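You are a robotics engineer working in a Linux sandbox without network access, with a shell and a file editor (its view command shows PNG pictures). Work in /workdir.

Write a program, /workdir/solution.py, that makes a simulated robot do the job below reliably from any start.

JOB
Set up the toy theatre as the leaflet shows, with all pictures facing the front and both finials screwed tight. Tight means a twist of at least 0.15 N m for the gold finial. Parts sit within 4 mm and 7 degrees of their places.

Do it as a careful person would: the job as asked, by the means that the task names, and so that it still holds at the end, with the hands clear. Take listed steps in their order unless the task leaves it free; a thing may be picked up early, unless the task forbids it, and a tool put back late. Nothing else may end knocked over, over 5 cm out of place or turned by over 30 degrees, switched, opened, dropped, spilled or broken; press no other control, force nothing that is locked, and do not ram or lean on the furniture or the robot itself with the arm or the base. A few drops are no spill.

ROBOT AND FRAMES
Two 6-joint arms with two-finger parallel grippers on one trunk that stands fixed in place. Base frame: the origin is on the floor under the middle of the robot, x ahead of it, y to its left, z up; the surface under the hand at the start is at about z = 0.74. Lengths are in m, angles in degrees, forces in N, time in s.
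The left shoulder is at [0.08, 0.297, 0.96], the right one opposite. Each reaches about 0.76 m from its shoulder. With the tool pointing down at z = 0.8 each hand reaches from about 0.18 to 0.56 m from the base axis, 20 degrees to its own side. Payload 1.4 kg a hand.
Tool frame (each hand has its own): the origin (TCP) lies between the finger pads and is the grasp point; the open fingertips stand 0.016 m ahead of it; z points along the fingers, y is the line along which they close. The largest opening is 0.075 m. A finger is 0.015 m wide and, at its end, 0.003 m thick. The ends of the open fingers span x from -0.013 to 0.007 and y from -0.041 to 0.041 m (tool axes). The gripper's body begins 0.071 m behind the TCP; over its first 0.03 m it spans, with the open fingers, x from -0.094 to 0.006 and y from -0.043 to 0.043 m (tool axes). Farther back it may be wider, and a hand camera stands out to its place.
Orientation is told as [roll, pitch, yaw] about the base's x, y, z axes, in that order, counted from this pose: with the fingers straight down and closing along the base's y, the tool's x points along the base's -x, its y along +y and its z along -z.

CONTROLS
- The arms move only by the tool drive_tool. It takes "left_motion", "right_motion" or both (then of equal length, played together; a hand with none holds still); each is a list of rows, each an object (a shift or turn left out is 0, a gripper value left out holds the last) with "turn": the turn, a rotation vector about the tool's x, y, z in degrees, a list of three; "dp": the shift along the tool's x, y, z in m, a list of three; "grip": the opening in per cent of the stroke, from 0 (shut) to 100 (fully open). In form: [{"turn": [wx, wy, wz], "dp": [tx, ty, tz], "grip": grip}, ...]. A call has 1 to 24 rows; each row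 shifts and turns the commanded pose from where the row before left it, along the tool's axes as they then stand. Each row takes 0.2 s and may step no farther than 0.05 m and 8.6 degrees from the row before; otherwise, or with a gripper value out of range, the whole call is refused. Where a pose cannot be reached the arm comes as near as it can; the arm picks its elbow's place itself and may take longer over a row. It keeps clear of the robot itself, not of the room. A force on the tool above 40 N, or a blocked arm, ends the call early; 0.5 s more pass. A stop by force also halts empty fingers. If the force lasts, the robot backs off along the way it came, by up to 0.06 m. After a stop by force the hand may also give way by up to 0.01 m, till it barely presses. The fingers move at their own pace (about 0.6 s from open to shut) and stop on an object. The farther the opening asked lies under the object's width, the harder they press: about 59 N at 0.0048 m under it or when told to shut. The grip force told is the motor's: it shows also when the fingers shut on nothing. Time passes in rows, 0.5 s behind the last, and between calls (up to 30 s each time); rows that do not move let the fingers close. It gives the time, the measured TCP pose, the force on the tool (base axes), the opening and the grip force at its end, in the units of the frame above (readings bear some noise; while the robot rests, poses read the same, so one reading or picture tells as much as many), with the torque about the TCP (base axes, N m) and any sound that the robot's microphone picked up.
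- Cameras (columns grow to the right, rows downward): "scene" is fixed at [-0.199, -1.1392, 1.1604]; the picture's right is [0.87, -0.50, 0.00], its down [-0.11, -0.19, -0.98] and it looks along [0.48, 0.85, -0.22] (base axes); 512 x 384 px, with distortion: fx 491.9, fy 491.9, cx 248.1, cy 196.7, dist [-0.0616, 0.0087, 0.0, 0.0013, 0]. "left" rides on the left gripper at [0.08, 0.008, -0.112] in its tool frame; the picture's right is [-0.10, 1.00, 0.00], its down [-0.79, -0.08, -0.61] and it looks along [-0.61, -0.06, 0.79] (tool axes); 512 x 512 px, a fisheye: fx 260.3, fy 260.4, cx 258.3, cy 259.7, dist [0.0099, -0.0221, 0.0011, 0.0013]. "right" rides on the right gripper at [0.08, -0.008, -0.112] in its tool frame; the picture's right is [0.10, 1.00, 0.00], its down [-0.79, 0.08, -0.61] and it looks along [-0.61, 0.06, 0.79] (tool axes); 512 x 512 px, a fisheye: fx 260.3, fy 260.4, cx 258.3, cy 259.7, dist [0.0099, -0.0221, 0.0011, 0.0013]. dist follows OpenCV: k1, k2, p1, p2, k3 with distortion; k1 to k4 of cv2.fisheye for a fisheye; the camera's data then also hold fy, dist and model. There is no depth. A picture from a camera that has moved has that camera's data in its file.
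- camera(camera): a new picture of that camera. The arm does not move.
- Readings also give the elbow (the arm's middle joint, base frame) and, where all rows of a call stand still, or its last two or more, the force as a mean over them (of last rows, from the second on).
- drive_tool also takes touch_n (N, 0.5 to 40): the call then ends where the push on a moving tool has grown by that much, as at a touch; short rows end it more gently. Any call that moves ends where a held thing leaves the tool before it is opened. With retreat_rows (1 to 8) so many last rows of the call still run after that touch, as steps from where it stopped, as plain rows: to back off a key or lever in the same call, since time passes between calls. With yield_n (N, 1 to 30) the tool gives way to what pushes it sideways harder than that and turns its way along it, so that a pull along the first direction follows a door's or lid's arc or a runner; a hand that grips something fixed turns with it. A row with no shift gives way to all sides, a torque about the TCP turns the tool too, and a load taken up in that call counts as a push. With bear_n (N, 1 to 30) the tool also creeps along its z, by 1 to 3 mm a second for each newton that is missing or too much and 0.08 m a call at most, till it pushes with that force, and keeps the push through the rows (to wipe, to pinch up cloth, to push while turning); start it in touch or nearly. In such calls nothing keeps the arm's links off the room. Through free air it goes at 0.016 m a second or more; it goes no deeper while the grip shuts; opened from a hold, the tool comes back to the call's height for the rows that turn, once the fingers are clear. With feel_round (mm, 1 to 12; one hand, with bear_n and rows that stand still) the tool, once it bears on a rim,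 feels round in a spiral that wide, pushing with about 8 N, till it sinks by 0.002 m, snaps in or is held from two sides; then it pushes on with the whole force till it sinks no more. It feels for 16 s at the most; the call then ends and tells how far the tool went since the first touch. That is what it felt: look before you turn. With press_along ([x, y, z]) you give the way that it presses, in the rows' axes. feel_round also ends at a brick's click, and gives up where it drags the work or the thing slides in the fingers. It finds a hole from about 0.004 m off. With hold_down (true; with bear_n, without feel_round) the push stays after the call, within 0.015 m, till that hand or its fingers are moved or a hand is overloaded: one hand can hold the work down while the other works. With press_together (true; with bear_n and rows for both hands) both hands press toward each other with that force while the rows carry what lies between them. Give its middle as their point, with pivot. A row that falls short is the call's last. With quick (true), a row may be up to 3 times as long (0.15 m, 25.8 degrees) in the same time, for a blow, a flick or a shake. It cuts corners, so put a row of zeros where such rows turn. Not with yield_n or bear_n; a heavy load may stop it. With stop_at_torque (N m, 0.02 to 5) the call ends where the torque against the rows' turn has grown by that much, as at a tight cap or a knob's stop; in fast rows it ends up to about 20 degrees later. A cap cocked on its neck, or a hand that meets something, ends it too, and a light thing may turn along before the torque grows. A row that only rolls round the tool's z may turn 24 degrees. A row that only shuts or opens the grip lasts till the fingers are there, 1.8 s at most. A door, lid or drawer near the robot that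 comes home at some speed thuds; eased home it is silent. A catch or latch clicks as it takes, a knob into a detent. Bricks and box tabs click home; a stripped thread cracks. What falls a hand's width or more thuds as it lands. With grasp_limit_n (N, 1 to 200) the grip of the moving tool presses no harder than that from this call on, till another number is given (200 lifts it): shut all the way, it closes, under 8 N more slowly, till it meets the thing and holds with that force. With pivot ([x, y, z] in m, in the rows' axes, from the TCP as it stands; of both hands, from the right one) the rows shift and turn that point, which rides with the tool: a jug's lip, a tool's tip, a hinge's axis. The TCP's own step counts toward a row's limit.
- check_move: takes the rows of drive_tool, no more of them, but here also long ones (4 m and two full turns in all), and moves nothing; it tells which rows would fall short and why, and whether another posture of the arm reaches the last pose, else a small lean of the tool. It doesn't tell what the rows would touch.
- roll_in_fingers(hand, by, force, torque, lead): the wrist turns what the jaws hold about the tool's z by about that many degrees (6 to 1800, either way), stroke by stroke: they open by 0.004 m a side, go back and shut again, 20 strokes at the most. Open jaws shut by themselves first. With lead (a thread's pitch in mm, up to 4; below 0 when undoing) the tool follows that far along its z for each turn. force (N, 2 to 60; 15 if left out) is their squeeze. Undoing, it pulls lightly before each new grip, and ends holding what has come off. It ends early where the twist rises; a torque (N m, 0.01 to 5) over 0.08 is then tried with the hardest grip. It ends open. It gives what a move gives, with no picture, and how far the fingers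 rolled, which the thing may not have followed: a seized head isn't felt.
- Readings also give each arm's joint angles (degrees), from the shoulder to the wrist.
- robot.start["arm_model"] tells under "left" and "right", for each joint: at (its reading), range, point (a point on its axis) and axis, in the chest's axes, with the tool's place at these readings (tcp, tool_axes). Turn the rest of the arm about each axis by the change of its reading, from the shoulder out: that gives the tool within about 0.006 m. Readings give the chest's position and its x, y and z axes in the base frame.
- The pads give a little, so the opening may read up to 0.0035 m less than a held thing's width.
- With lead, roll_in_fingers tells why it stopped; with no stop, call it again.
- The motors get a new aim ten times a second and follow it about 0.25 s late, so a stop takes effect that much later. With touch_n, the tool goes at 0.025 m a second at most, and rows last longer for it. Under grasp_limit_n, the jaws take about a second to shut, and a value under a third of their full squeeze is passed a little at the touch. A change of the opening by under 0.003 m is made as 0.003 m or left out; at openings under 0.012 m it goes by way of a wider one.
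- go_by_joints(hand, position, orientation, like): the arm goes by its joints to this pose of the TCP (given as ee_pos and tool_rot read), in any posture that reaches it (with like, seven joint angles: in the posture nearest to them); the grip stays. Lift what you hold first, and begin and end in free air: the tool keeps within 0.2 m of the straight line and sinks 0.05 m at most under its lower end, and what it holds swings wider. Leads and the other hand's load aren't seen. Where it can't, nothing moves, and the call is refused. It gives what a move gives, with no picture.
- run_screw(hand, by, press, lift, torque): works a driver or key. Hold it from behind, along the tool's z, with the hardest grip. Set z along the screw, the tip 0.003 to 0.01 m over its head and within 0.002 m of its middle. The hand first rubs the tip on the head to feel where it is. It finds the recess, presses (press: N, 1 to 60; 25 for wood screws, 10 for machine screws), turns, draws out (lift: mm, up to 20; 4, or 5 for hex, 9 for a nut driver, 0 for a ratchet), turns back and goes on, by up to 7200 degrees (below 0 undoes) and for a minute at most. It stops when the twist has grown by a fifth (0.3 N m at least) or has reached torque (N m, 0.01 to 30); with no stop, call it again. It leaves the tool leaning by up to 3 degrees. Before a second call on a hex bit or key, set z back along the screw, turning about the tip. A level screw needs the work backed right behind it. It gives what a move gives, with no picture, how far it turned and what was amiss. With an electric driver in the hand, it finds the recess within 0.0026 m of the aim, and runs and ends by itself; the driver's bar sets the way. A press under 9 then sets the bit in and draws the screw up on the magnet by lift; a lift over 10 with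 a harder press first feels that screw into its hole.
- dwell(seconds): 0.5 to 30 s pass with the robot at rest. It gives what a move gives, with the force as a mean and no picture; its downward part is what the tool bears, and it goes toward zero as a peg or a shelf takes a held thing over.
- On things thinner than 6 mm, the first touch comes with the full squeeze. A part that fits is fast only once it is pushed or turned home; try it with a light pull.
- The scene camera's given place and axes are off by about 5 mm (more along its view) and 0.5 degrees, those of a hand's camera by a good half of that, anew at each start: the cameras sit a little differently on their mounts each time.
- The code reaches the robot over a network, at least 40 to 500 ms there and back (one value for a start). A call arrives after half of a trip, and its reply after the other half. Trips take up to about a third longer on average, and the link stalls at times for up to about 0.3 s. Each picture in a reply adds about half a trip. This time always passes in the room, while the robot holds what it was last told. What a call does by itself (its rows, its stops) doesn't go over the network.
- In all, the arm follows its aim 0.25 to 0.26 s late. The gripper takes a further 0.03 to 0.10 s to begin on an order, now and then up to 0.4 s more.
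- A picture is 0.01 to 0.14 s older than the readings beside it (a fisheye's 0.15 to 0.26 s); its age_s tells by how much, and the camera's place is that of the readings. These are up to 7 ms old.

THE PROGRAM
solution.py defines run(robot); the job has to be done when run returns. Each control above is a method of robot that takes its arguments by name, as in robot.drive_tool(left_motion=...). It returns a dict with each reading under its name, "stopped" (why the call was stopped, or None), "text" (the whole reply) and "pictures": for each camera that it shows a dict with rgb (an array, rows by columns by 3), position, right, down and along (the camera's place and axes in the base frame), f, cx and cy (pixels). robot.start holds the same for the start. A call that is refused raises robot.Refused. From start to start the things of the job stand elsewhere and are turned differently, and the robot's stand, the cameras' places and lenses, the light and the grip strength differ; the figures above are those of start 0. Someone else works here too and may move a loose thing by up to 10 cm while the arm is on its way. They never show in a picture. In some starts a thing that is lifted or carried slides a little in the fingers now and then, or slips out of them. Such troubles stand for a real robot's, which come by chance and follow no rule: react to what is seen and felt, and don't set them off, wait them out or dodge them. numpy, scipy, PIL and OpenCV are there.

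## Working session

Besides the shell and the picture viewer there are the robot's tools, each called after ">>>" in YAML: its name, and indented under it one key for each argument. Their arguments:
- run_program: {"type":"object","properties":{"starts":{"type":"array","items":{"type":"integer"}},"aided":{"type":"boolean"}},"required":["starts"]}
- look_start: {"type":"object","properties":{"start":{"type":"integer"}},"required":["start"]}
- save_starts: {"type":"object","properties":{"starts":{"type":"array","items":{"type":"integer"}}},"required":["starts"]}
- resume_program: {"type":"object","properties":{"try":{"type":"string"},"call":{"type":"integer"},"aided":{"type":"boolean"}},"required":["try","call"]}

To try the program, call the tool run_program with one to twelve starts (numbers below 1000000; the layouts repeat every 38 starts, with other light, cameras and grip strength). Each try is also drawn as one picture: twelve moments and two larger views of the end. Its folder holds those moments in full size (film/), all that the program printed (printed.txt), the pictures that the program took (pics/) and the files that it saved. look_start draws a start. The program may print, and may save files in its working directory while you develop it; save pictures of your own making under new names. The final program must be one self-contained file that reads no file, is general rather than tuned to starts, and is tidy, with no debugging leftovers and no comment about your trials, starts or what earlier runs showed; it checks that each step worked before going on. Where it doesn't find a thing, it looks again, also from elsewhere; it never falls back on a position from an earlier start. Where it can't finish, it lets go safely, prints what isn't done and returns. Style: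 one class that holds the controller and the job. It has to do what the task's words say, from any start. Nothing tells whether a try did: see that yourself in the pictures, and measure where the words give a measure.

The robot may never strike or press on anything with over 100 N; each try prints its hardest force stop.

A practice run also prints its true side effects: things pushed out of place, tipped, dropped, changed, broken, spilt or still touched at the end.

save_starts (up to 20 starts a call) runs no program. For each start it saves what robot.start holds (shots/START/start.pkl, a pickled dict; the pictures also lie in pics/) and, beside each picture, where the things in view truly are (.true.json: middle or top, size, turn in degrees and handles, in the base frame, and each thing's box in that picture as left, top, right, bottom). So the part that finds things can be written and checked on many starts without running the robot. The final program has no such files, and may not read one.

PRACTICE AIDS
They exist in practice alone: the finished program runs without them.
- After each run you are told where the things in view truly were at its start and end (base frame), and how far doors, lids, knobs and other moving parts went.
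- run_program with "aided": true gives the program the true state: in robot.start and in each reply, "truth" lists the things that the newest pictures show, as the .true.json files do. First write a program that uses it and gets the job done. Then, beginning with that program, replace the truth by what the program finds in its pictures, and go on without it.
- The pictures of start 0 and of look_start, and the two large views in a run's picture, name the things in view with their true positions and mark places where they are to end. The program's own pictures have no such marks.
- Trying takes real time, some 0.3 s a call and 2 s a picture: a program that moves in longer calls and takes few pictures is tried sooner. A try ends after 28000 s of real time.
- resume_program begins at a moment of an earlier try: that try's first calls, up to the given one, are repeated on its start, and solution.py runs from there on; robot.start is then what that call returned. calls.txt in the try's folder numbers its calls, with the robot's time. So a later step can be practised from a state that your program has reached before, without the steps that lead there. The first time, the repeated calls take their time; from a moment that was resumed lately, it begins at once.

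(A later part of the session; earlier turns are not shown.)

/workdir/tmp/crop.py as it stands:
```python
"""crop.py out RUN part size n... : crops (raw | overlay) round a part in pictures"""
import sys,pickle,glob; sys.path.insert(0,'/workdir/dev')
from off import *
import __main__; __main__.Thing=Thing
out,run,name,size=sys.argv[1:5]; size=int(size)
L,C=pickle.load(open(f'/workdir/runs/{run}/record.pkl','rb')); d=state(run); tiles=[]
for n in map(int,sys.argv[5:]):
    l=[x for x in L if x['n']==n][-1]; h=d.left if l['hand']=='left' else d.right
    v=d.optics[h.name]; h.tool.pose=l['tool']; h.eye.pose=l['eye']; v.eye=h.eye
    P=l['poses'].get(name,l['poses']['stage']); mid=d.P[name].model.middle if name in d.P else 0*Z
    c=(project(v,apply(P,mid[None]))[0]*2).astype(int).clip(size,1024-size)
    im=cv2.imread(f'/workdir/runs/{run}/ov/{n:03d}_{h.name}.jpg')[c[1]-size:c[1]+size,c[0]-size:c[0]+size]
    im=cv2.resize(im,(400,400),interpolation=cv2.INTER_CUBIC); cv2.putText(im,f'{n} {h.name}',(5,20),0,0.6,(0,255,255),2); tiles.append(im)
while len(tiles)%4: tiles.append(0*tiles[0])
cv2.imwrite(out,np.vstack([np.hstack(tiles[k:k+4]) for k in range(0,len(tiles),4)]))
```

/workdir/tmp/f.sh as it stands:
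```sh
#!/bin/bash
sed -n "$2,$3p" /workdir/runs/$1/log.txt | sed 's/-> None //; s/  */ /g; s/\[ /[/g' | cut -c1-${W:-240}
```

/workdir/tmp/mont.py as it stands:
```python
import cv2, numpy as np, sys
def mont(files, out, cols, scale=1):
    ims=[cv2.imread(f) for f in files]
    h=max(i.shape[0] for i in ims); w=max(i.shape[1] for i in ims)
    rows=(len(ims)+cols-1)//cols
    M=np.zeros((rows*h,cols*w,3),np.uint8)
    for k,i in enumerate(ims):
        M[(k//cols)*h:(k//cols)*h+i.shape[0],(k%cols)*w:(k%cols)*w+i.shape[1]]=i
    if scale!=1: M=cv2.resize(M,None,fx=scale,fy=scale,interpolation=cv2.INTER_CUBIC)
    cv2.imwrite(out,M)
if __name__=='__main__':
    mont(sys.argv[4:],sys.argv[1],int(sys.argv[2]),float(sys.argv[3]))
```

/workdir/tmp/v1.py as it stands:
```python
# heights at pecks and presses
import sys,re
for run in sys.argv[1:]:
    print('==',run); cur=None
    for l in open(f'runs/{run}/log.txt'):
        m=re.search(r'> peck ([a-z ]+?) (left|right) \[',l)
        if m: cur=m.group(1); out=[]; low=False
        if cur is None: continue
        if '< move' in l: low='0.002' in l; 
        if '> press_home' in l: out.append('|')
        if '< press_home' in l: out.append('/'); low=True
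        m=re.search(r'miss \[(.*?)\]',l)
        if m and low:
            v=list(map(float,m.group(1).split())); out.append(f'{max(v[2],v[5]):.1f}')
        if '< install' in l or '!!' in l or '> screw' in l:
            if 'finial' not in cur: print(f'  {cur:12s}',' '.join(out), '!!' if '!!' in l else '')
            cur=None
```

>>> run_program:
  starts: [81,82,86,91,95,109,112,113]

```text
start 81: the program ran to its end; ended at 1899 s after 1205 calls; force stops 0; side effects: none; picture: runs/035_start81/film.png
truly, at the start (base frame, m): flower bank cutout middle [0.383, 0.17, 0.765], turned -90.0 degrees; creature cutout middle [0.437, 0.169, 0.796], turned -90.0 degrees; oak tree cutout middle [0.493, 0.22, 0.804], turned -90.0 degrees; pine tree cutout middle [0.493, 0.12, 0.8], turned -90.0 degrees; tower cutout middle [0.49, -0.365, 0.81], turned -90.0 degrees; mountain cutout middle [0.551, 0.17, 0.791], turned -90.0 degrees; night sky cutout middle [0.609, 0.17, 0.815], turned -90.0 degrees; left curtain post middle [0.653, -0.393, 0.752], turned -160.0 degrees; right curtain post middle [0.487, -0.5, 0.761], turned -67.0 degrees; theatre arch middle [0.344, -0.204, 0.76], turned -92.0 degrees; gold finial middle [0.4, -0.315, 0.759], turned -90.0 degrees; gold finial middle [0.4, -0.395, 0.759], turned -90.0 degrees
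truly, at the end (base frame, m): flower bank cutout middle [0.468, -0.091, 0.772], turned -90.0 degrees; creature cutout middle [0.492, -0.094, 0.804], turned -90.0 degrees; oak tree cutout middle [0.519, -0.032, 0.811], turned -90.0 degrees; pine tree cutout middle [0.516, -0.162, 0.807], turned -90.0 degrees; tower cutout middle [0.54, -0.132, 0.817], turned -89.0 degrees; mountain cutout middle [0.564, -0.09, 0.799], turned -89.0 degrees; night sky cutout middle [0.588, -0.09, 0.823], turned -90.0 degrees; left curtain post middle [0.446, -0.004, 0.834], turned -93.0 degrees; right curtain post middle [0.449, -0.178, 0.834], turned -93.0 degrees; theatre arch middle [0.445, -0.091, 0.908], turned -90.0 degrees; gold finial middle [0.449, -0.191, 0.921], turned 63.0 degrees; gold finial middle [0.447, 0.009, 0.921], turned -22.0 degrees; theatre parts board middle [0.492, -0.09, 0.752], turned -89.0 degrees; theatre stage middle [0.518, -0.09, 0.755], turned -90.0 degrees
The theatre is set up.
real 3375s

start 82: the program ran to its end; ended at 815 s after 385 calls; force stops 0; side effects: none; picture: runs/035_start82/film.png
truly, at the start (base frame, m): flower bank cutout middle [0.333, 0.12, 0.765], turned -90.0 degrees; creature cutout middle [0.387, 0.119, 0.796], turned -90.0 degrees; oak tree cutout middle [0.443, 0.17, 0.804], turned -90.0 degrees; pine tree cutout middle [0.443, 0.07, 0.8], turned -90.0 degrees; tower cutout middle [0.44, -0.415, 0.81], turned -90.0 degrees; mountain cutout middle [0.501, 0.12, 0.791], turned -90.0 degrees; night sky cutout middle [0.559, 0.12, 0.815], turned -90.0 degrees; left curtain post middle [0.58, -0.165, 0.754], turned -2.0 degrees; right curtain post middle [0.371, -0.487, 0.754], turned 100.0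 degrees; theatre arch middle [0.445, -0.3, 0.774], turned -180.0 degrees; gold finial middle [0.35, -0.365, 0.759], turned -90.0 degrees; gold finial middle [0.35, -0.445, 0.759], turned -90.0 degrees; theatre parts board middle [0.445, -0.13, 0.752], turned -90.0 degrees; theatre stage middle [0.47, -0.13, 0.755], turned -90.0 degrees
truly, at the end (base frame, m): flower bank cutout middle [0.42, -0.13, 0.772], turned -90.0 degrees; creature cutout middle [0.444, -0.133, 0.804], turned -90.0 degrees; oak tree cutout middle [0.468, -0.072, 0.811], turned -90.0 degrees; pine tree cutout middle [0.468, -0.202, 0.807], turned -90.0 degrees; tower cutout middle [0.492, -0.171, 0.817], turned -89.0 degrees; mountain cutout middle [0.516, -0.129, 0.799], turned -90.0 degrees; night sky cutout middle [0.54, -0.129, 0.823], turned -90.0 degrees; left curtain post middle [0.58, -0.165, 0.754], turned -2.0 degrees; right curtain post middle [0.4, -0.217, 0.834], turned -89.0 degrees; theatre arch middle [0.445, -0.3, 0.774], turned -180.0 degrees; gold finial middle [0.35, -0.365, 0.759], turned -90.0 degrees; gold finial middle [0.35, -0.445, 0.759], turned -90.0 degrees; theatre parts board middle [0.445, -0.13, 0.752], turned -90.0 degrees; theatre stage middle [0.47, -0.13, 0.755], turned -90.0 degrees
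setback: the fingers missed the left post
setback: no hand can take the left post to its place
setback: no hand can take the left post to its place
setback: no hand can take the left post to its place
setback: no hand can take the left post to its place
setback: no hand can take the left post to its place
giving up
Not done: left post, arch, right finial, left finial
real 1664s

start 86: the program ran to its end; ended at 1632 s after 763 calls; force stops 0; side effects: none; picture: runs/035_start86/film.png
truly, at the start (base frame, m): flower bank cutout middle [0.333, 0.27, 0.765], turned -90.0 degrees; creature cutout middle [0.387, 0.269, 0.796], turned -90.0 degrees; oak tree cutout middle [0.443, 0.32, 0.804], turned -90.0 degrees; pine tree cutout middle [0.443, 0.22, 0.8], turned -90.0 degrees; tower cutout middle [0.44, -0.265, 0.81], turned -90.0 degrees; mountain cutout middle [0.501, 0.27, 0.791], turned -90.0 degrees; night sky cutout middle [0.559, 0.27, 0.815], turned -90.0 degrees; left curtain post middle [0.545, -0.223, 0.829], turned -90.0 degrees; right curtain post middle [0.335, -0.352, 0.756], turned -110.0 degrees; theatre arch middle [0.301, -0.037, 0.761], turned 72.0 degrees; gold finial middle [0.35, -0.215, 0.759], turned -90.0 degrees; gold finial middle [0.342, -0.274, 0.759], turned 83.0 degrees; folded red t-shirt middle [0.6, -0.515, 0.771], turned -89.0 degrees; folded red t-shirt middle [0.61, -0.511, 0.75], turned -91.0 degrees; theatre parts board middle [0.445, 0.02, 0.752], turned -90.0 degrees; theatre stage middle [0.47, 0.02, 0.755], turned -90.0 degrees
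truly, at the end (base frame, m): flower bank cutout middle [0.418, 0.012, 0.772], turned -90.0 degrees; creature cutout middle [0.442, 0.008, 0.804], turned -90.0 degrees; oak tree cutout middle [0.469, 0.07, 0.811], turned -90.0 degrees; pine tree cutout middle [0.467, -0.06, 0.807], turned -89.0 degrees; tower cutout middle [0.49, -0.03, 0.817], turned -89.0 degrees; mountain cutout middle [0.514, 0.012, 0.799], turned -90.0 degrees; night sky cutout middle [0.538, 0.012, 0.823], turned -90.0 degrees; left curtain post middle [0.396, 0.098, 0.834], turned -93.0 degrees; right curtain post middle [0.399, -0.076, 0.834], turned -92.0 degrees; theatre arch middle [0.395, 0.011, 0.908], turned -90.0 degrees; gold finial middle [0.397, 0.111, 0.921], turned -80.0 degrees; gold finial middle [0.399, -0.089, 0.921], turned -149.0 degrees; folded red t-shirt middle [0.6, -0.515, 0.771], turned -89.0 degrees; folded red t-shirt middle [0.61, -0.511, 0.75], turned -91.0 degrees; theatre parts board middle [0.442, 0.012, 0.752], turned -89.0 degrees
The theatre is set up.
real 2974s

start 91: the program ran to its end; ended at 797 s after 299 calls; force stops 0; side effects: none; picture: runs/035_start91/film.png
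truly, at the start (base frame, m): flower bank cutout middle [0.333, 0.22, 0.765], turned -90.0 degrees; creature cutout middle [0.387, 0.219, 0.796], turned -90.0 degrees; oak tree cutout middle [0.443, 0.27, 0.804], turned -90.0 degrees; pine tree cutout middle [0.443, 0.17, 0.8], turned -90.0 degrees; tower cutout middle [0.445, -0.315, 0.81], turned -90.0 degrees; mountain cutout middle [0.501, 0.22, 0.791], turned -90.0 degrees; night sky cutout middle [0.559, 0.22, 0.815], turned -90.0 degrees; left curtain post middle [0.303, -0.153, 0.754], turned -61.0 degrees; right curtain post middle [0.466, -0.402, 0.77], turned -138.0 degrees; theatre arch middle [0.445, -0.2, 0.774], turned 180.0 degrees; gold finial middle [0.35, -0.265, 0.759], turned -90.0 degrees; gold finial middle [0.364, -0.343, 0.759], turned -176.0 degrees; folded red t-shirt middle [0.6, -0.565, 0.771], turned -89.0 degrees; folded red t-shirt middle [0.61, -0.561, 0.75], turned -91.0 degrees
truly, at the end (base frame, m): flower bank cutout middle [0.42, -0.03, 0.772], turned -90.0 degrees; creature cutout middle [0.444, -0.034, 0.804], turned -90.0 degrees; oak tree cutout middle [0.468, 0.028, 0.811], turned -89.0 degrees; pine tree cutout middle [0.468, -0.102, 0.807], turned -90.0 degrees; tower cutout middle [0.492, -0.072, 0.817], turned -90.0 degrees; mountain cutout middle [0.516, -0.03, 0.799], turned -90.0 degrees; night sky cutout middle [0.559, 0.22, 0.815], turned -90.0 degrees; left curtain post middle [0.303, -0.153, 0.754], turned -61.0 degrees; right curtain post middle [0.466, -0.402, 0.77], turned -138.0 degrees; theatre arch middle [0.445, -0.2, 0.774], turned 180.0 degrees; gold finial middle [0.35, -0.265, 0.759], turned -90.0 degrees; gold finial middle [0.364, -0.343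, 0.759], turned -176.0 degrees; theatre stage middle [0.47, -0.03, 0.755], turned -90.0 degrees; theatre parts board middle [0.445, -0.03, 0.752], turned -90.0 degrees; folded red t-shirt middle [0.6, -0.565, 0.771], turned -89.0 degrees
setback: stopped in row 8 (right hand): the held thing left the tool; the commanded pose is now the measured one
setback: the night sky isn't found
setback: the night sky isn't found
setback: the night sky isn't found
setback: the night sky isn't found
giving up
Not done: night sky, left post, right post, arch, right finial, left finial
real 1485s

start 95: the program ran to its end; ended at 1522 s after 780 calls; force stops 0; side effects: none; picture: runs/035_start95/film.png
truly, at the start (base frame, m): flower bank cutout middle [0.383, 0.17, 0.765], turned -90.0 degrees; creature cutout middle [0.437, 0.169, 0.796], turned -90.0 degrees; oak tree cutout middle [0.493, 0.22, 0.804], turned -90.0 degrees; pine tree cutout middle [0.493, 0.12, 0.8], turned -90.0 degrees; tower cutout middle [0.49, -0.365, 0.81], turned -90.0 degrees; mountain cutout middle [0.551, 0.17, 0.791], turned -90.0 degrees; night sky cutout middle [0.609, 0.17, 0.815], turned -90.0 degrees; left curtain post middle [0.616, -0.501, 0.759], turned 69.0 degrees; right curtain post middle [0.572, -0.359, 0.757], turned -14.0 degrees; theatre arch middle [0.495, -0.25, 0.774], turned -180.0 degrees; gold finial middle [0.381, -0.301, 0.759], turned 82.0 degrees; gold finial middle [0.367, -0.39, 0.759], turned -119.0 degrees; theatre parts board middle [0.495, -0.08, 0.752], turned -90.0 degrees; theatre stage middle [0.52, -0.08, 0.755], turned -90.0 degrees
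truly, at the end (base frame, m): flower bank cutout middle [0.471, -0.085, 0.772], turned -90.0 degrees; creature cutout middle [0.495, -0.089, 0.804], turned -90.0 degrees; oak tree cutout middle [0.519, -0.027, 0.811], turned -90.0 degrees; pine tree cutout middle [0.518, -0.157, 0.807], turned -91.0 degrees; tower cutout middle [0.542, -0.127, 0.817], turned -90.0 degrees; mountain cutout middle [0.567, -0.085, 0.799], turned -90.0 degrees; night sky cutout middle [0.591, -0.085, 0.823], turned -90.0 degrees; left curtain post middle [0.451, 0.002, 0.834], turned -93.0 degrees; right curtain post middle [0.451, -0.172, 0.834], turned -93.0 degrees; theatre arch middle [0.448, -0.085, 0.908], turned -90.0 degrees; gold finial middle [0.451, 0.015, 0.921], turned 90.0 degrees; gold finial middle [0.45, -0.185, 0.921], turned -60.0 degrees; theatre parts board middle [0.495, -0.085, 0.752], turned -90.0 degrees; theatre stage middle [0.521, -0.085, 0.755], turned -90.0 degrees
The theatre is set up.
real 2712s

start 109: the program ran to its end; ended at 777 s after 353 calls; force stops 0; side effects: left post is still touched; picture: runs/035_start109/film.png
truly, at the start (base frame, m): flower bank cutout middle [0.283, 0.27, 0.765], turned -90.0 degrees; creature cutout middle [0.337, 0.269, 0.796], turned -90.0 degrees; oak tree cutout middle [0.393, 0.32, 0.804], turned -90.0 degrees; pine tree cutout middle [0.393, 0.22, 0.8], turned -90.0 degrees; tower cutout middle [0.39, -0.265, 0.81], turned -90.0 degrees; mountain cutout middle [0.451, 0.27, 0.791], turned -90.0 degrees; night sky cutout middle [0.509, 0.27, 0.815], turned -90.0 degrees; left curtain post middle [0.566, -0.287, 0.753], turned -114.0 degrees; right curtain post middle [0.51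, -0.237, 0.77], turned -97.0 degrees; theatre arch middle [0.395, -0.15, 0.774], turned -180.0 degrees; gold finial middle [0.3, -0.215, 0.759], turned -90.0 degrees; gold finial middle [0.301, -0.295, 0.759], turned -90.0 degrees; theatre parts board middle [0.395, 0.02, 0.752], turned -90.0 degrees; theatre stage middle [0.42, 0.02, 0.755], turned -90.0 degrees; folded red t-shirt middle [0.55, -0.514, 0.771], turned -89.0 degrees; folded red t-shirt middle [0.56, -0.51, 0.75], turned -91.0 degrees
truly, at the end (base frame, m): flower bank cutout middle [0.37, 0.02, 0.772], turned -90.0 degrees; creature cutout middle [0.394, 0.016, 0.804], turned -90.0 degrees; oak tree cutout middle [0.418, 0.077, 0.811], turned -91.0 degrees; pine tree cutout middle [0.418, -0.052, 0.807], turned -90.0 degrees; tower cutout middle [0.442, -0.023, 0.817], turned -90.0 degrees; mountain cutout middle [0.466, 0.019, 0.799], turned -90.0 degrees; night sky cutout middle [0.49, 0.019, 0.823], turned -90.0 degrees; left curtain post middle [0.328, -0.366, 0.912], turned -52.0 degrees; right curtain post middle [0.35, -0.067, 0.834], turned -88.0 degrees; theatre arch middle [0.395, -0.15, 0.774], turned -180.0 degrees; gold finial middle [0.301, -0.215, 0.759], turned -90.0 degrees; gold finial middle [0.301, -0.295, 0.759], turned -90.0 degrees; folded red t-shirt middle [0.55, -0.514, 0.771], turned -89.0 degrees; folded red t-shirt middle [0.56, -0.51, 0.75], turned -91.0 degrees; theatre parts board middle [0.395, 0.02, 0.752], turned -90.0 degrees; theatre stage middle [0.42, 0.02, 0.755], turned -90.0 degrees
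setback: the right hand finds no free way
setback: the right hand finds no free way
setback: the right hand finds no free way
setback: the left post isn't seen where it should be
setback: the left post isn't seen where it should be
giving up
Not done: left post, arch, right finial, left finial
real 1596s

start 112: the program ran to its end; ended at 1782 s after 836 calls; force stops 0; side effects: none; picture: runs/035_start112/film.png
truly, at the start (base frame, m): flower bank cutout middle [0.433, 0.27, 0.765], turned -90.0 degrees; creature cutout middle [0.487, 0.269, 0.796], turned -90.0 degrees; oak tree cutout middle [0.543, 0.32, 0.804], turned -90.0 degrees; pine tree cutout middle [0.543, 0.22, 0.8], turned -90.0 degrees; tower cutout middle [0.54, -0.265, 0.81], turned -90.0 degrees; mountain cutout middle [0.601, 0.27, 0.791], turned -90.0 degrees; night sky cutout middle [0.659, 0.27, 0.815], turned -90.0 degrees; left curtain post middle [0.645, -0.223, 0.829], turned -90.0 degrees; right curtain post middle [0.372, -0.353, 0.751], turned 170.0 degrees; theatre arch middle [0.414, 0.027, 0.761], turned -82.0 degrees; gold finial middle [0.45, -0.215, 0.759], turned -90.0 degrees; gold finial middle [0.45, -0.295, 0.759], turned -90.0 degrees; theatre parts board middle [0.545, 0.02, 0.752], turned -90.0 degrees; theatre stage middle [0.57, 0.02, 0.755], turned -90.0 degrees
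truly, at the end (base frame, m): flower bank cutout middle [0.511, 0.01, 0.772], turned -91.0 degrees; creature cutout middle [0.535, 0.006, 0.804], turned -90.0 degrees; oak tree cutout middle [0.559, 0.067, 0.811], turned -90.0 degrees; pine tree cutout middle [0.558, -0.063, 0.807], turned -91.0 degrees; tower cutout middle [0.582, -0.033, 0.817], turned -90.0 degrees; mountain cutout middle [0.607, 0.009, 0.799], turned -90.0 degrees; night sky cutout middle [0.631, 0.009, 0.823], turned -90.0 degrees; left curtain post middle [0.491, 0.097, 0.834], turned -94.0 degrees; right curtain post middle [0.491, -0.077, 0.834], turned -93.0 degrees; theatre arch middle [0.489, 0.01, 0.908], turned -90.0 degrees; gold finial middle [0.492, 0.11, 0.921], turned -88.0 degrees; gold finial middle [0.49, -0.09, 0.921], turned 73.0 degrees
The theatre is set up.
real 3255s

start 113: the program ran to its end; ended at 1987 s after 992 calls; force stops 0; side effects: none; picture: runs/035_start113/film.png
truly, at the start (base frame, m): flower bank cutout middle [0.333, 0.22, 0.765], turned -90.0 degrees; creature cutout middle [0.387, 0.219, 0.796], turned -90.0 degrees; oak tree cutout middle [0.443, 0.27, 0.804], turned -90.0 degrees; pine tree cutout middle [0.443, 0.17, 0.8], turned -90.0 degrees; tower cutout middle [0.44, -0.315, 0.81], turned -90.0 degrees; mountain cutout middle [0.501, 0.22, 0.791], turned -90.0 degrees; night sky cutout middle [0.559, 0.22, 0.815], turned -90.0 degrees; left curtain post middle [0.432, -0.081, 0.785], turned 117.0 degrees; right curtain post middle [0.586, -0.29, 0.759], turned 131.0 degrees; theatre arch middle [0.445, -0.2, 0.774], turned 180.0 degrees; gold finial middle [0.359, -0.275, 0.759], turned 26.0 degrees; gold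 finial middle [0.359, -0.363, 0.759], turned 119.0 degrees; theatre parts board middle [0.445, -0.03, 0.752], turned -90.0 degrees; theatre stage middle [0.47, -0.03, 0.755], turned -90.0 degrees; folded red t-shirt middle [0.6, -0.565, 0.771], turned -89.0 degrees; folded red t-shirt middle [0.61, -0.561, 0.75], turned -91.0 degrees
truly, at the end (base frame, m): flower bank cutout middle [0.42, -0.029, 0.772], turned -90.0 degrees; creature cutout middle [0.444, -0.033, 0.804], turned -90.0 degrees; oak tree cutout middle [0.469, 0.028, 0.811], turned -91.0 degrees; pine tree cutout middle [0.468, -0.102, 0.807], turned -90.0 degrees; tower cutout middle [0.492, -0.072, 0.817], turned -90.0 degrees; mountain cutout middle [0.517, -0.03, 0.799], turned -90.0 degrees; night sky cutout middle [0.536, -0.03, 0.823], turned -90.0 degrees; left curtain post middle [0.401, 0.057, 0.834], turned -93.0 degrees; right curtain post middle [0.401, -0.116, 0.835], turned -93.0 degrees; theatre arch middle [0.399, -0.03, 0.909], turned -90.0 degrees; gold finial middle [0.402, 0.07, 0.921], turned 159.0 degrees; gold finial middle [0.401, -0.129, 0.921], turned 152.0 degrees; folded red t-shirt middle [0.6, -0.565, 0.771], turned -89.0 degrees; theatre stage middle [0.47, -0.03, 0.755], turned -90.0 degrees; theatre parts board middle [0.445, -0.03, 0.752], turned -90.0 degrees; folded red t-shirt middle [0.61, -0.561, 0.75], turned -91.0 degrees
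setback: the left finial doesn't go in
The theatre is set up.
real 3369s
```

```bash
cd /workdir; for s in 82 91 109 113 81; do echo == $s; grep -n '!!\|== checkpoint' runs/035_start$s/log.txt | cut -c1-130 | awk '{printf "%s | ", $0} END{print ""}' | sed 's/== checkpoint//g'; done; python tmp/v1.py 035_start81 035_start82 035_start86 035_start91 035_start95 035_start109 035_start112 035_start113 | awk 'length>38 || /==/'
```

```text
== 82
28: 9 step t=24.8 | 51:#18 !! take: the fingers missed the left post | 52: 18 RECOVER t=72.5 | 84: 27 flower bank t=92.4 | 154: 75 creature t=187.6 | 205: 104 pine tree t=230.5 | 263: 139 oak tree t=277.3 | 317: 174 tower t=329.5 | 369: 204 mountain t=374.3 | 427: 240 night sky t=424.6 | 507: 297 right post t=503.3 | 575: 341 left post t=579.1 | 593:#341 !! install: no hand can take the left post to its place | 594: 341 RECOVER t=579.1 | 642:#352 !! install: no hand can take the left post to its place | 643: 352 RECOVER t=621.5 | 690:#362 !! install: no hand can take the left post to its place | 691: 362 RECOVER t=670.9 | 738:#372 !! install: no hand can take the left post to its place | 739: 372 RECOVER t=723.8 | 786:#383 !! install: no hand can take the left post to its place | 797: 385 end t=814.5 | 
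== 91
28: 9 step t=26.4 | 32: 9 flower bank t=26.4 | 81: 37 creature t=105.8 | 132: 67 pine tree t=156.2 | 184: 97 oak tree t=207.5 | 233: 127 tower t=262.2 | 285: 158 mountain t=316.8 | 344: 195 night sky t=382.9 | 364:#205 !! move: stopped in row 8 (right hand): the held thing left the tool; the commanded pose is now the measured one | 365: 205 RECOVER t=404.4 | 441:#232 !! install: the night sky isn't found | 442: 232 RECOVER t=506.4 | 505:#253 !! install: the night sky isn't found | 506: 253 RECOVER t=597.1 | 569:#275 !! install: the night sky isn't found | 570: 275 RECOVER t=690.4 | 633:#297 !! install: the night sky isn't found | 644: 299 end t=797.1 | 
== 109
28: 9 step t=27.2 | 33: 9 flower bank t=27.2 | 84: 38 creature t=108.9 | 136: 70 pine tree t=162.4 | 187: 99 oak tree t=211.4 | 235: 127 tower t=254.7 | 287: 157 mountain t=304.8 | 343: 191 night sky t=361.0 | 436: 262 right post t=471.4 | 513: 315 left post t=568.1 | 541:#327 !! insert: the right hand finds no free way | 542: 327 RECOVER t=601.4 | 554:#330 !! insert: the right hand finds no free way | 555: 330 RECOVER t=642.7 | 567:#333 !! insert: the right hand finds no free way | 568: 333 RECOVER t=681.9 | 581:#339 !! insert: the left post isn't seen where it should be | 582: 339 RECOVER t=728.2 | 591:#344 !! insert: the left post isn't seen where it should be | 601:#350 !! set_down: the left post isn't seen where it should be | 611: 353 end t=776.7 | 
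== 113
66: 21 step t=88.8 | 105: 38 flower bank t=149.6 | 161: 74 creature t=209.3 | 213: 106 pine tree t=263.9 | 265: 136 oak tree t=317.5 | 323: 174 tower t=385.3 | 376: 204 mountain t=444.3 | 428: 234 night sky t=499.6 | 487: 269 left post t=560.4 | 556: 315 right post t=652.8 | 627: 361 arch t=750.2 | 692: 403 right finial t=823.0 | 820: 526 left finial t=1150.6 | 989:#680 !! peck: the left finial doesn't go in | 990: 680 RECOVER t=1364.3 | 1313: 985 step t=1965.0 | 1316: 985 step t=1965.0 | 1339: 992 end t=1986.5 | 
== 81
28: 9 step t=24.0 | 31: 9 flower bank t=24.0 | 83: 39 creature t=94.7 | 139: 73 pine tree t=144.0 | 195: 108 oak tree t=192.4 | 249: 143 tower t=240.3 | 299: 173 mountain t=279.9 | 382: 233 night sky t=367.0 | 541: 317 right post t=532.1 | 627: 378 left post t=626.7 | 730: 444 arch t=748.7 | 784: 477 right finial t=798.7 | 1345: 1014 left finial t=1524.1 | 1498: 1167 step t=1837.9 | 1540: 1199 step t=1883.9 | 1562: 1205 end t=1899.3 | 
== 035_start81
  mountain     10.4 11.0 10.4 4.3 | 0.1 / 
== 035_start82
  flower bank  10.0 8.6 8.8 10.7 8.4 | 0.5 / 
  night sky    10.4 10.5 10.2 9.4 10.0 7.9 | 7.0 0.1 / 
== 035_start86
  mountain     9.0 9.7 9.1 7.9 | 7.2 0.1 / 
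== 035_start91
== 035_start95
  flower bank  10.4 9.8 8.9 7.2 | 0.4 / 
  arch         19.9 20.3 19.4 12.8 | 0.7 / 
== 035_start109
  night sky    10.5 10.5 9.3 10.3 10.5 9.4 10.2 10.3 8.2 | 7.6 0.2 / 
== 035_start112
== 035_start113
```

```bash
cd /workdir && W=220 tmp/f.sh 035_start82 24 84; W=200 tmp/f.sh 035_start82 575 594
```

```text
 #9 align ok 0.4s [(974, 0.92)] {'stage': (637, 0.94)} l[-4.3 -6.8 -2.6 -0.5 1.6 -0.3]
 #9 < scan -> [thing] 7.1s 
 #9 locate 3 views 137s left post [104.1 -30.5 0.8] right post [-99.6 -357.5 -8.5] arch [-24.6 -171.2 10.7] right finial [-119.9 -235.6 -2.1] left finial [-120.1 -315. -1.9]
#9 < search 159.4s 
== checkpoint 9 step t=24.8
#9 > clear_stage
 #9 plan left post inf 7s
 #9 > shelve left post
 #9 > shelf left post
 #9 plan left post 3.0 l16 r16 7s
 #9 plan left post 3.0 l16 r16 7s
 #9 plan left post 3.0 l16 r16 4s
 #9 plan left post 3.0 l16 r16 3s
 #9 < shelf -> [5.618,thing,[346.6 -148.6 754. ]] 36.2s 
 #9 > take left post thing
 #10 < set_opening right 0.03 16.1s F[-0.8 1. -0.4] w30.0
 #10 > park left
 #11 < travel left [270. 360. 970.] -> True 2.7s F[1.2 -0.6 1.3] w0.0 err[3.6 -1.8 -0.4 0.2 -0.3 -0.4]
 #11 < park -> True 2.7s 
 #13 < travel right [554.7 -108.1 814.1] -> True 4.1s F[5.3 2.7 -0.5] w30.0 err[1.9 -0.3 2.5 0. -0.6 0.1]
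 #14 align ok 0.2s [(914, 0.93)] {'stage': (605, 1.0), 'left post': (173, 0.68)} r[-5.4 3.7 0.4 -0. -0.8 0.3] pt[-2.7 -7.1 -1. -2. 1.3 -1.5]
 seen 0.92 col 0.64 sh 0.79
 #15 < move right [565.4 -107.7 775.1] 2.6s F[-2.6 -0.8 1.8] w30.1 err[-3. -1.1 6.5 -0.2 0.4 0.2]
 #16 align ok 0.3s [(753, 0.88)] {'stage': (498, 0.96), 'left post': (148, 0.57)} r[-0.8 0.6 -0.3 -0.1 -0.2 0.1] pt[-2.1 -0.4 0.7 -0.1 1. -0.2]
 seen 0.72 col 0.62 sh 0.57
 #17 < move right [565.9 -108.1 773.4] 2.5s F[-4.3 -1. 2.5] w30.1 err[-2.8 -1.1 8.2 0.1 0.5 0.1]
 #18 < set_opening right 0 1.6s F[-2.2 -1.1 1.1] w0.0
#18 !! take: the fingers missed the left post
== checkpoint 18 RECOVER t=72.5
#19 < move left [272.3 358.8 999.3] 1.3s F[-0.3 0. 0.1] w0.0 err[-0.2 -0.1 0.1 0.1 -0. -0.1]
#20 < move right [567.1 -106.7 811.4] 1.5s F[-1.2 -0.6 -0.2] w0.0 err[-0.6 0.4 -0.4 -0.2 0.3 -0.1]
#20 > search [left post,right post,arch,right finial] []
 #20 > scan [-190,60] [-420,-160] []
 #20 > aim right array 0.3 1.134 []
 #21 < travel right [438.7 -360.1 915. ] -> True 1.9s F[3.2 1.3 0.5] w0.0 err[1. 3.2 -2.3 0.5 0. 0.1]
 #21 < aim -> True 2.4s 
 #22 align ok 0.4s [(481, 0.96)] {'stage': (76, 1.0)} r[2.1 -1. -0.2 0. 0. -0.1] st[0.1 -0.4 0. 0. 0. 0.1]
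 #22 < scan -> [thing] 3.6s 
 #22 > scan [-20,190] [-420,-160] [thing]
 #22 > aim right array 0.3 1.134 [[0.5 -0.2 1. ]]
 #24 < travel right [507.3 -500.6 898.8] -> True 4.7s F[-3.5 3.4 -1.3] w0.0 err[-2.5 -1. 1.4 -0.1 0.1 -0.2]
 #24 < aim -> True 5.2s 
 #25 align ok 0.3s [(561, 0.77)] {'stage': (76, 1.0)} r[-3.3 -0.9 1.9 -0.3 -0. -0.1]
 #25 < scan -> [thing] 6.4s 
 #25 > scan [-200,150] [-200,100] [thing,thing]
 #25 > aim left array 0.3 1.134 [[0.5 -0.2 1. ],[0.5 -0.6 1. ]]
 #26 < travel left [410.4 -107.7 908.2] -> True 3.0s F[1.3 -1.9 1. ] w0.0 err[-1.8 -1.3 3.9 -0.3 0.2 0. ]
 #26 < aim -> True 3.3s 
 #27 align ok 0.2s [(961, 0.97)] {'stage': (627, 1.0)} l[-1. -0.9 0.8 0.1 0.2 0.1]
 #27 < scan -> [thing] 4.6s 
 #27 locate 3 views 43s left post [111.1 -35.7 -10.5] right post [-99.6 -356.8 -8. ] arch [-24.7 -170.6 10.3] right finial [-120.5 -235.3 -2.5] left finial [-120.3 -313.6 -1.8]
#27 < search 57.6s 
#27 > clear_stage
 #27 plan left post inf 2s
 #27 > shelve left post
 #27 > shelf left post
 #27 < shelf -> [inf,None,None] 3.7s 
 #27 < shelve -> False 3.7s 
 #27 plan arch 0.4 r24 0s
#27 < clear_stage 5.9s 
== checkpoint 27 flower bank t=92.4
== checkpoint 341 left post t=579.1
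#341 > install left post
 #341 plan left post inf 2s
 #341 > make_way left post inf
 #341 > shelve left post inf
 #341 > shelf left post
 #341 < shelf -> [inf,None,None] 4.0s 
 #341 < shelve -> False 4.0s 
 #341 plan left post inf 2s
 #341 plan left post inf 2s
 #341 plan left post inf 2s
 #341 plan left post inf 2s
 #341 plan left post inf 4s
 #341 plan left post inf 5s
 #341 plan left post inf 3s
 #341 plan left post inf 4s
 #341 plan left post inf 5s
 #341 < make_way -> False 31.2s 
#341 !! install: no hand can take the left post to its place
== checkpoint 341 RECOVER t=579.1
```

```bash
cd /workdir && python tmp/crop.py tmp/a.jpg 035_start82 "left post" 200 12 14 16 17 2>&1 | tail -3; ls runs/035_start82/ov | head -12
```

```text
    l=[x for x in L if x['n']==n][-1]; h=d.left if l['hand']=='left' else d.right
      ~~~~~~~~~~~~~~~~~~~~~~~~~~~^^^^
IndexError: list index out of range
003_right.jpg
006_right.jpg
009_left.jpg
014_right.jpg
016_right.jpg
022_right.jpg
025_right.jpg
027_left.jpg
031_right.jpg
033_right.jpg
035_right.jpg
040_right.jpg
```

```bash
cd /workdir/runs/035_start82/ov && python ../../../tmp/mont.py /workdir/tmp/a.jpg 2 0.7 009_left.jpg 014_right.jpg 016_right.jpg 027_left.jpg
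```

```text
(no output)
```

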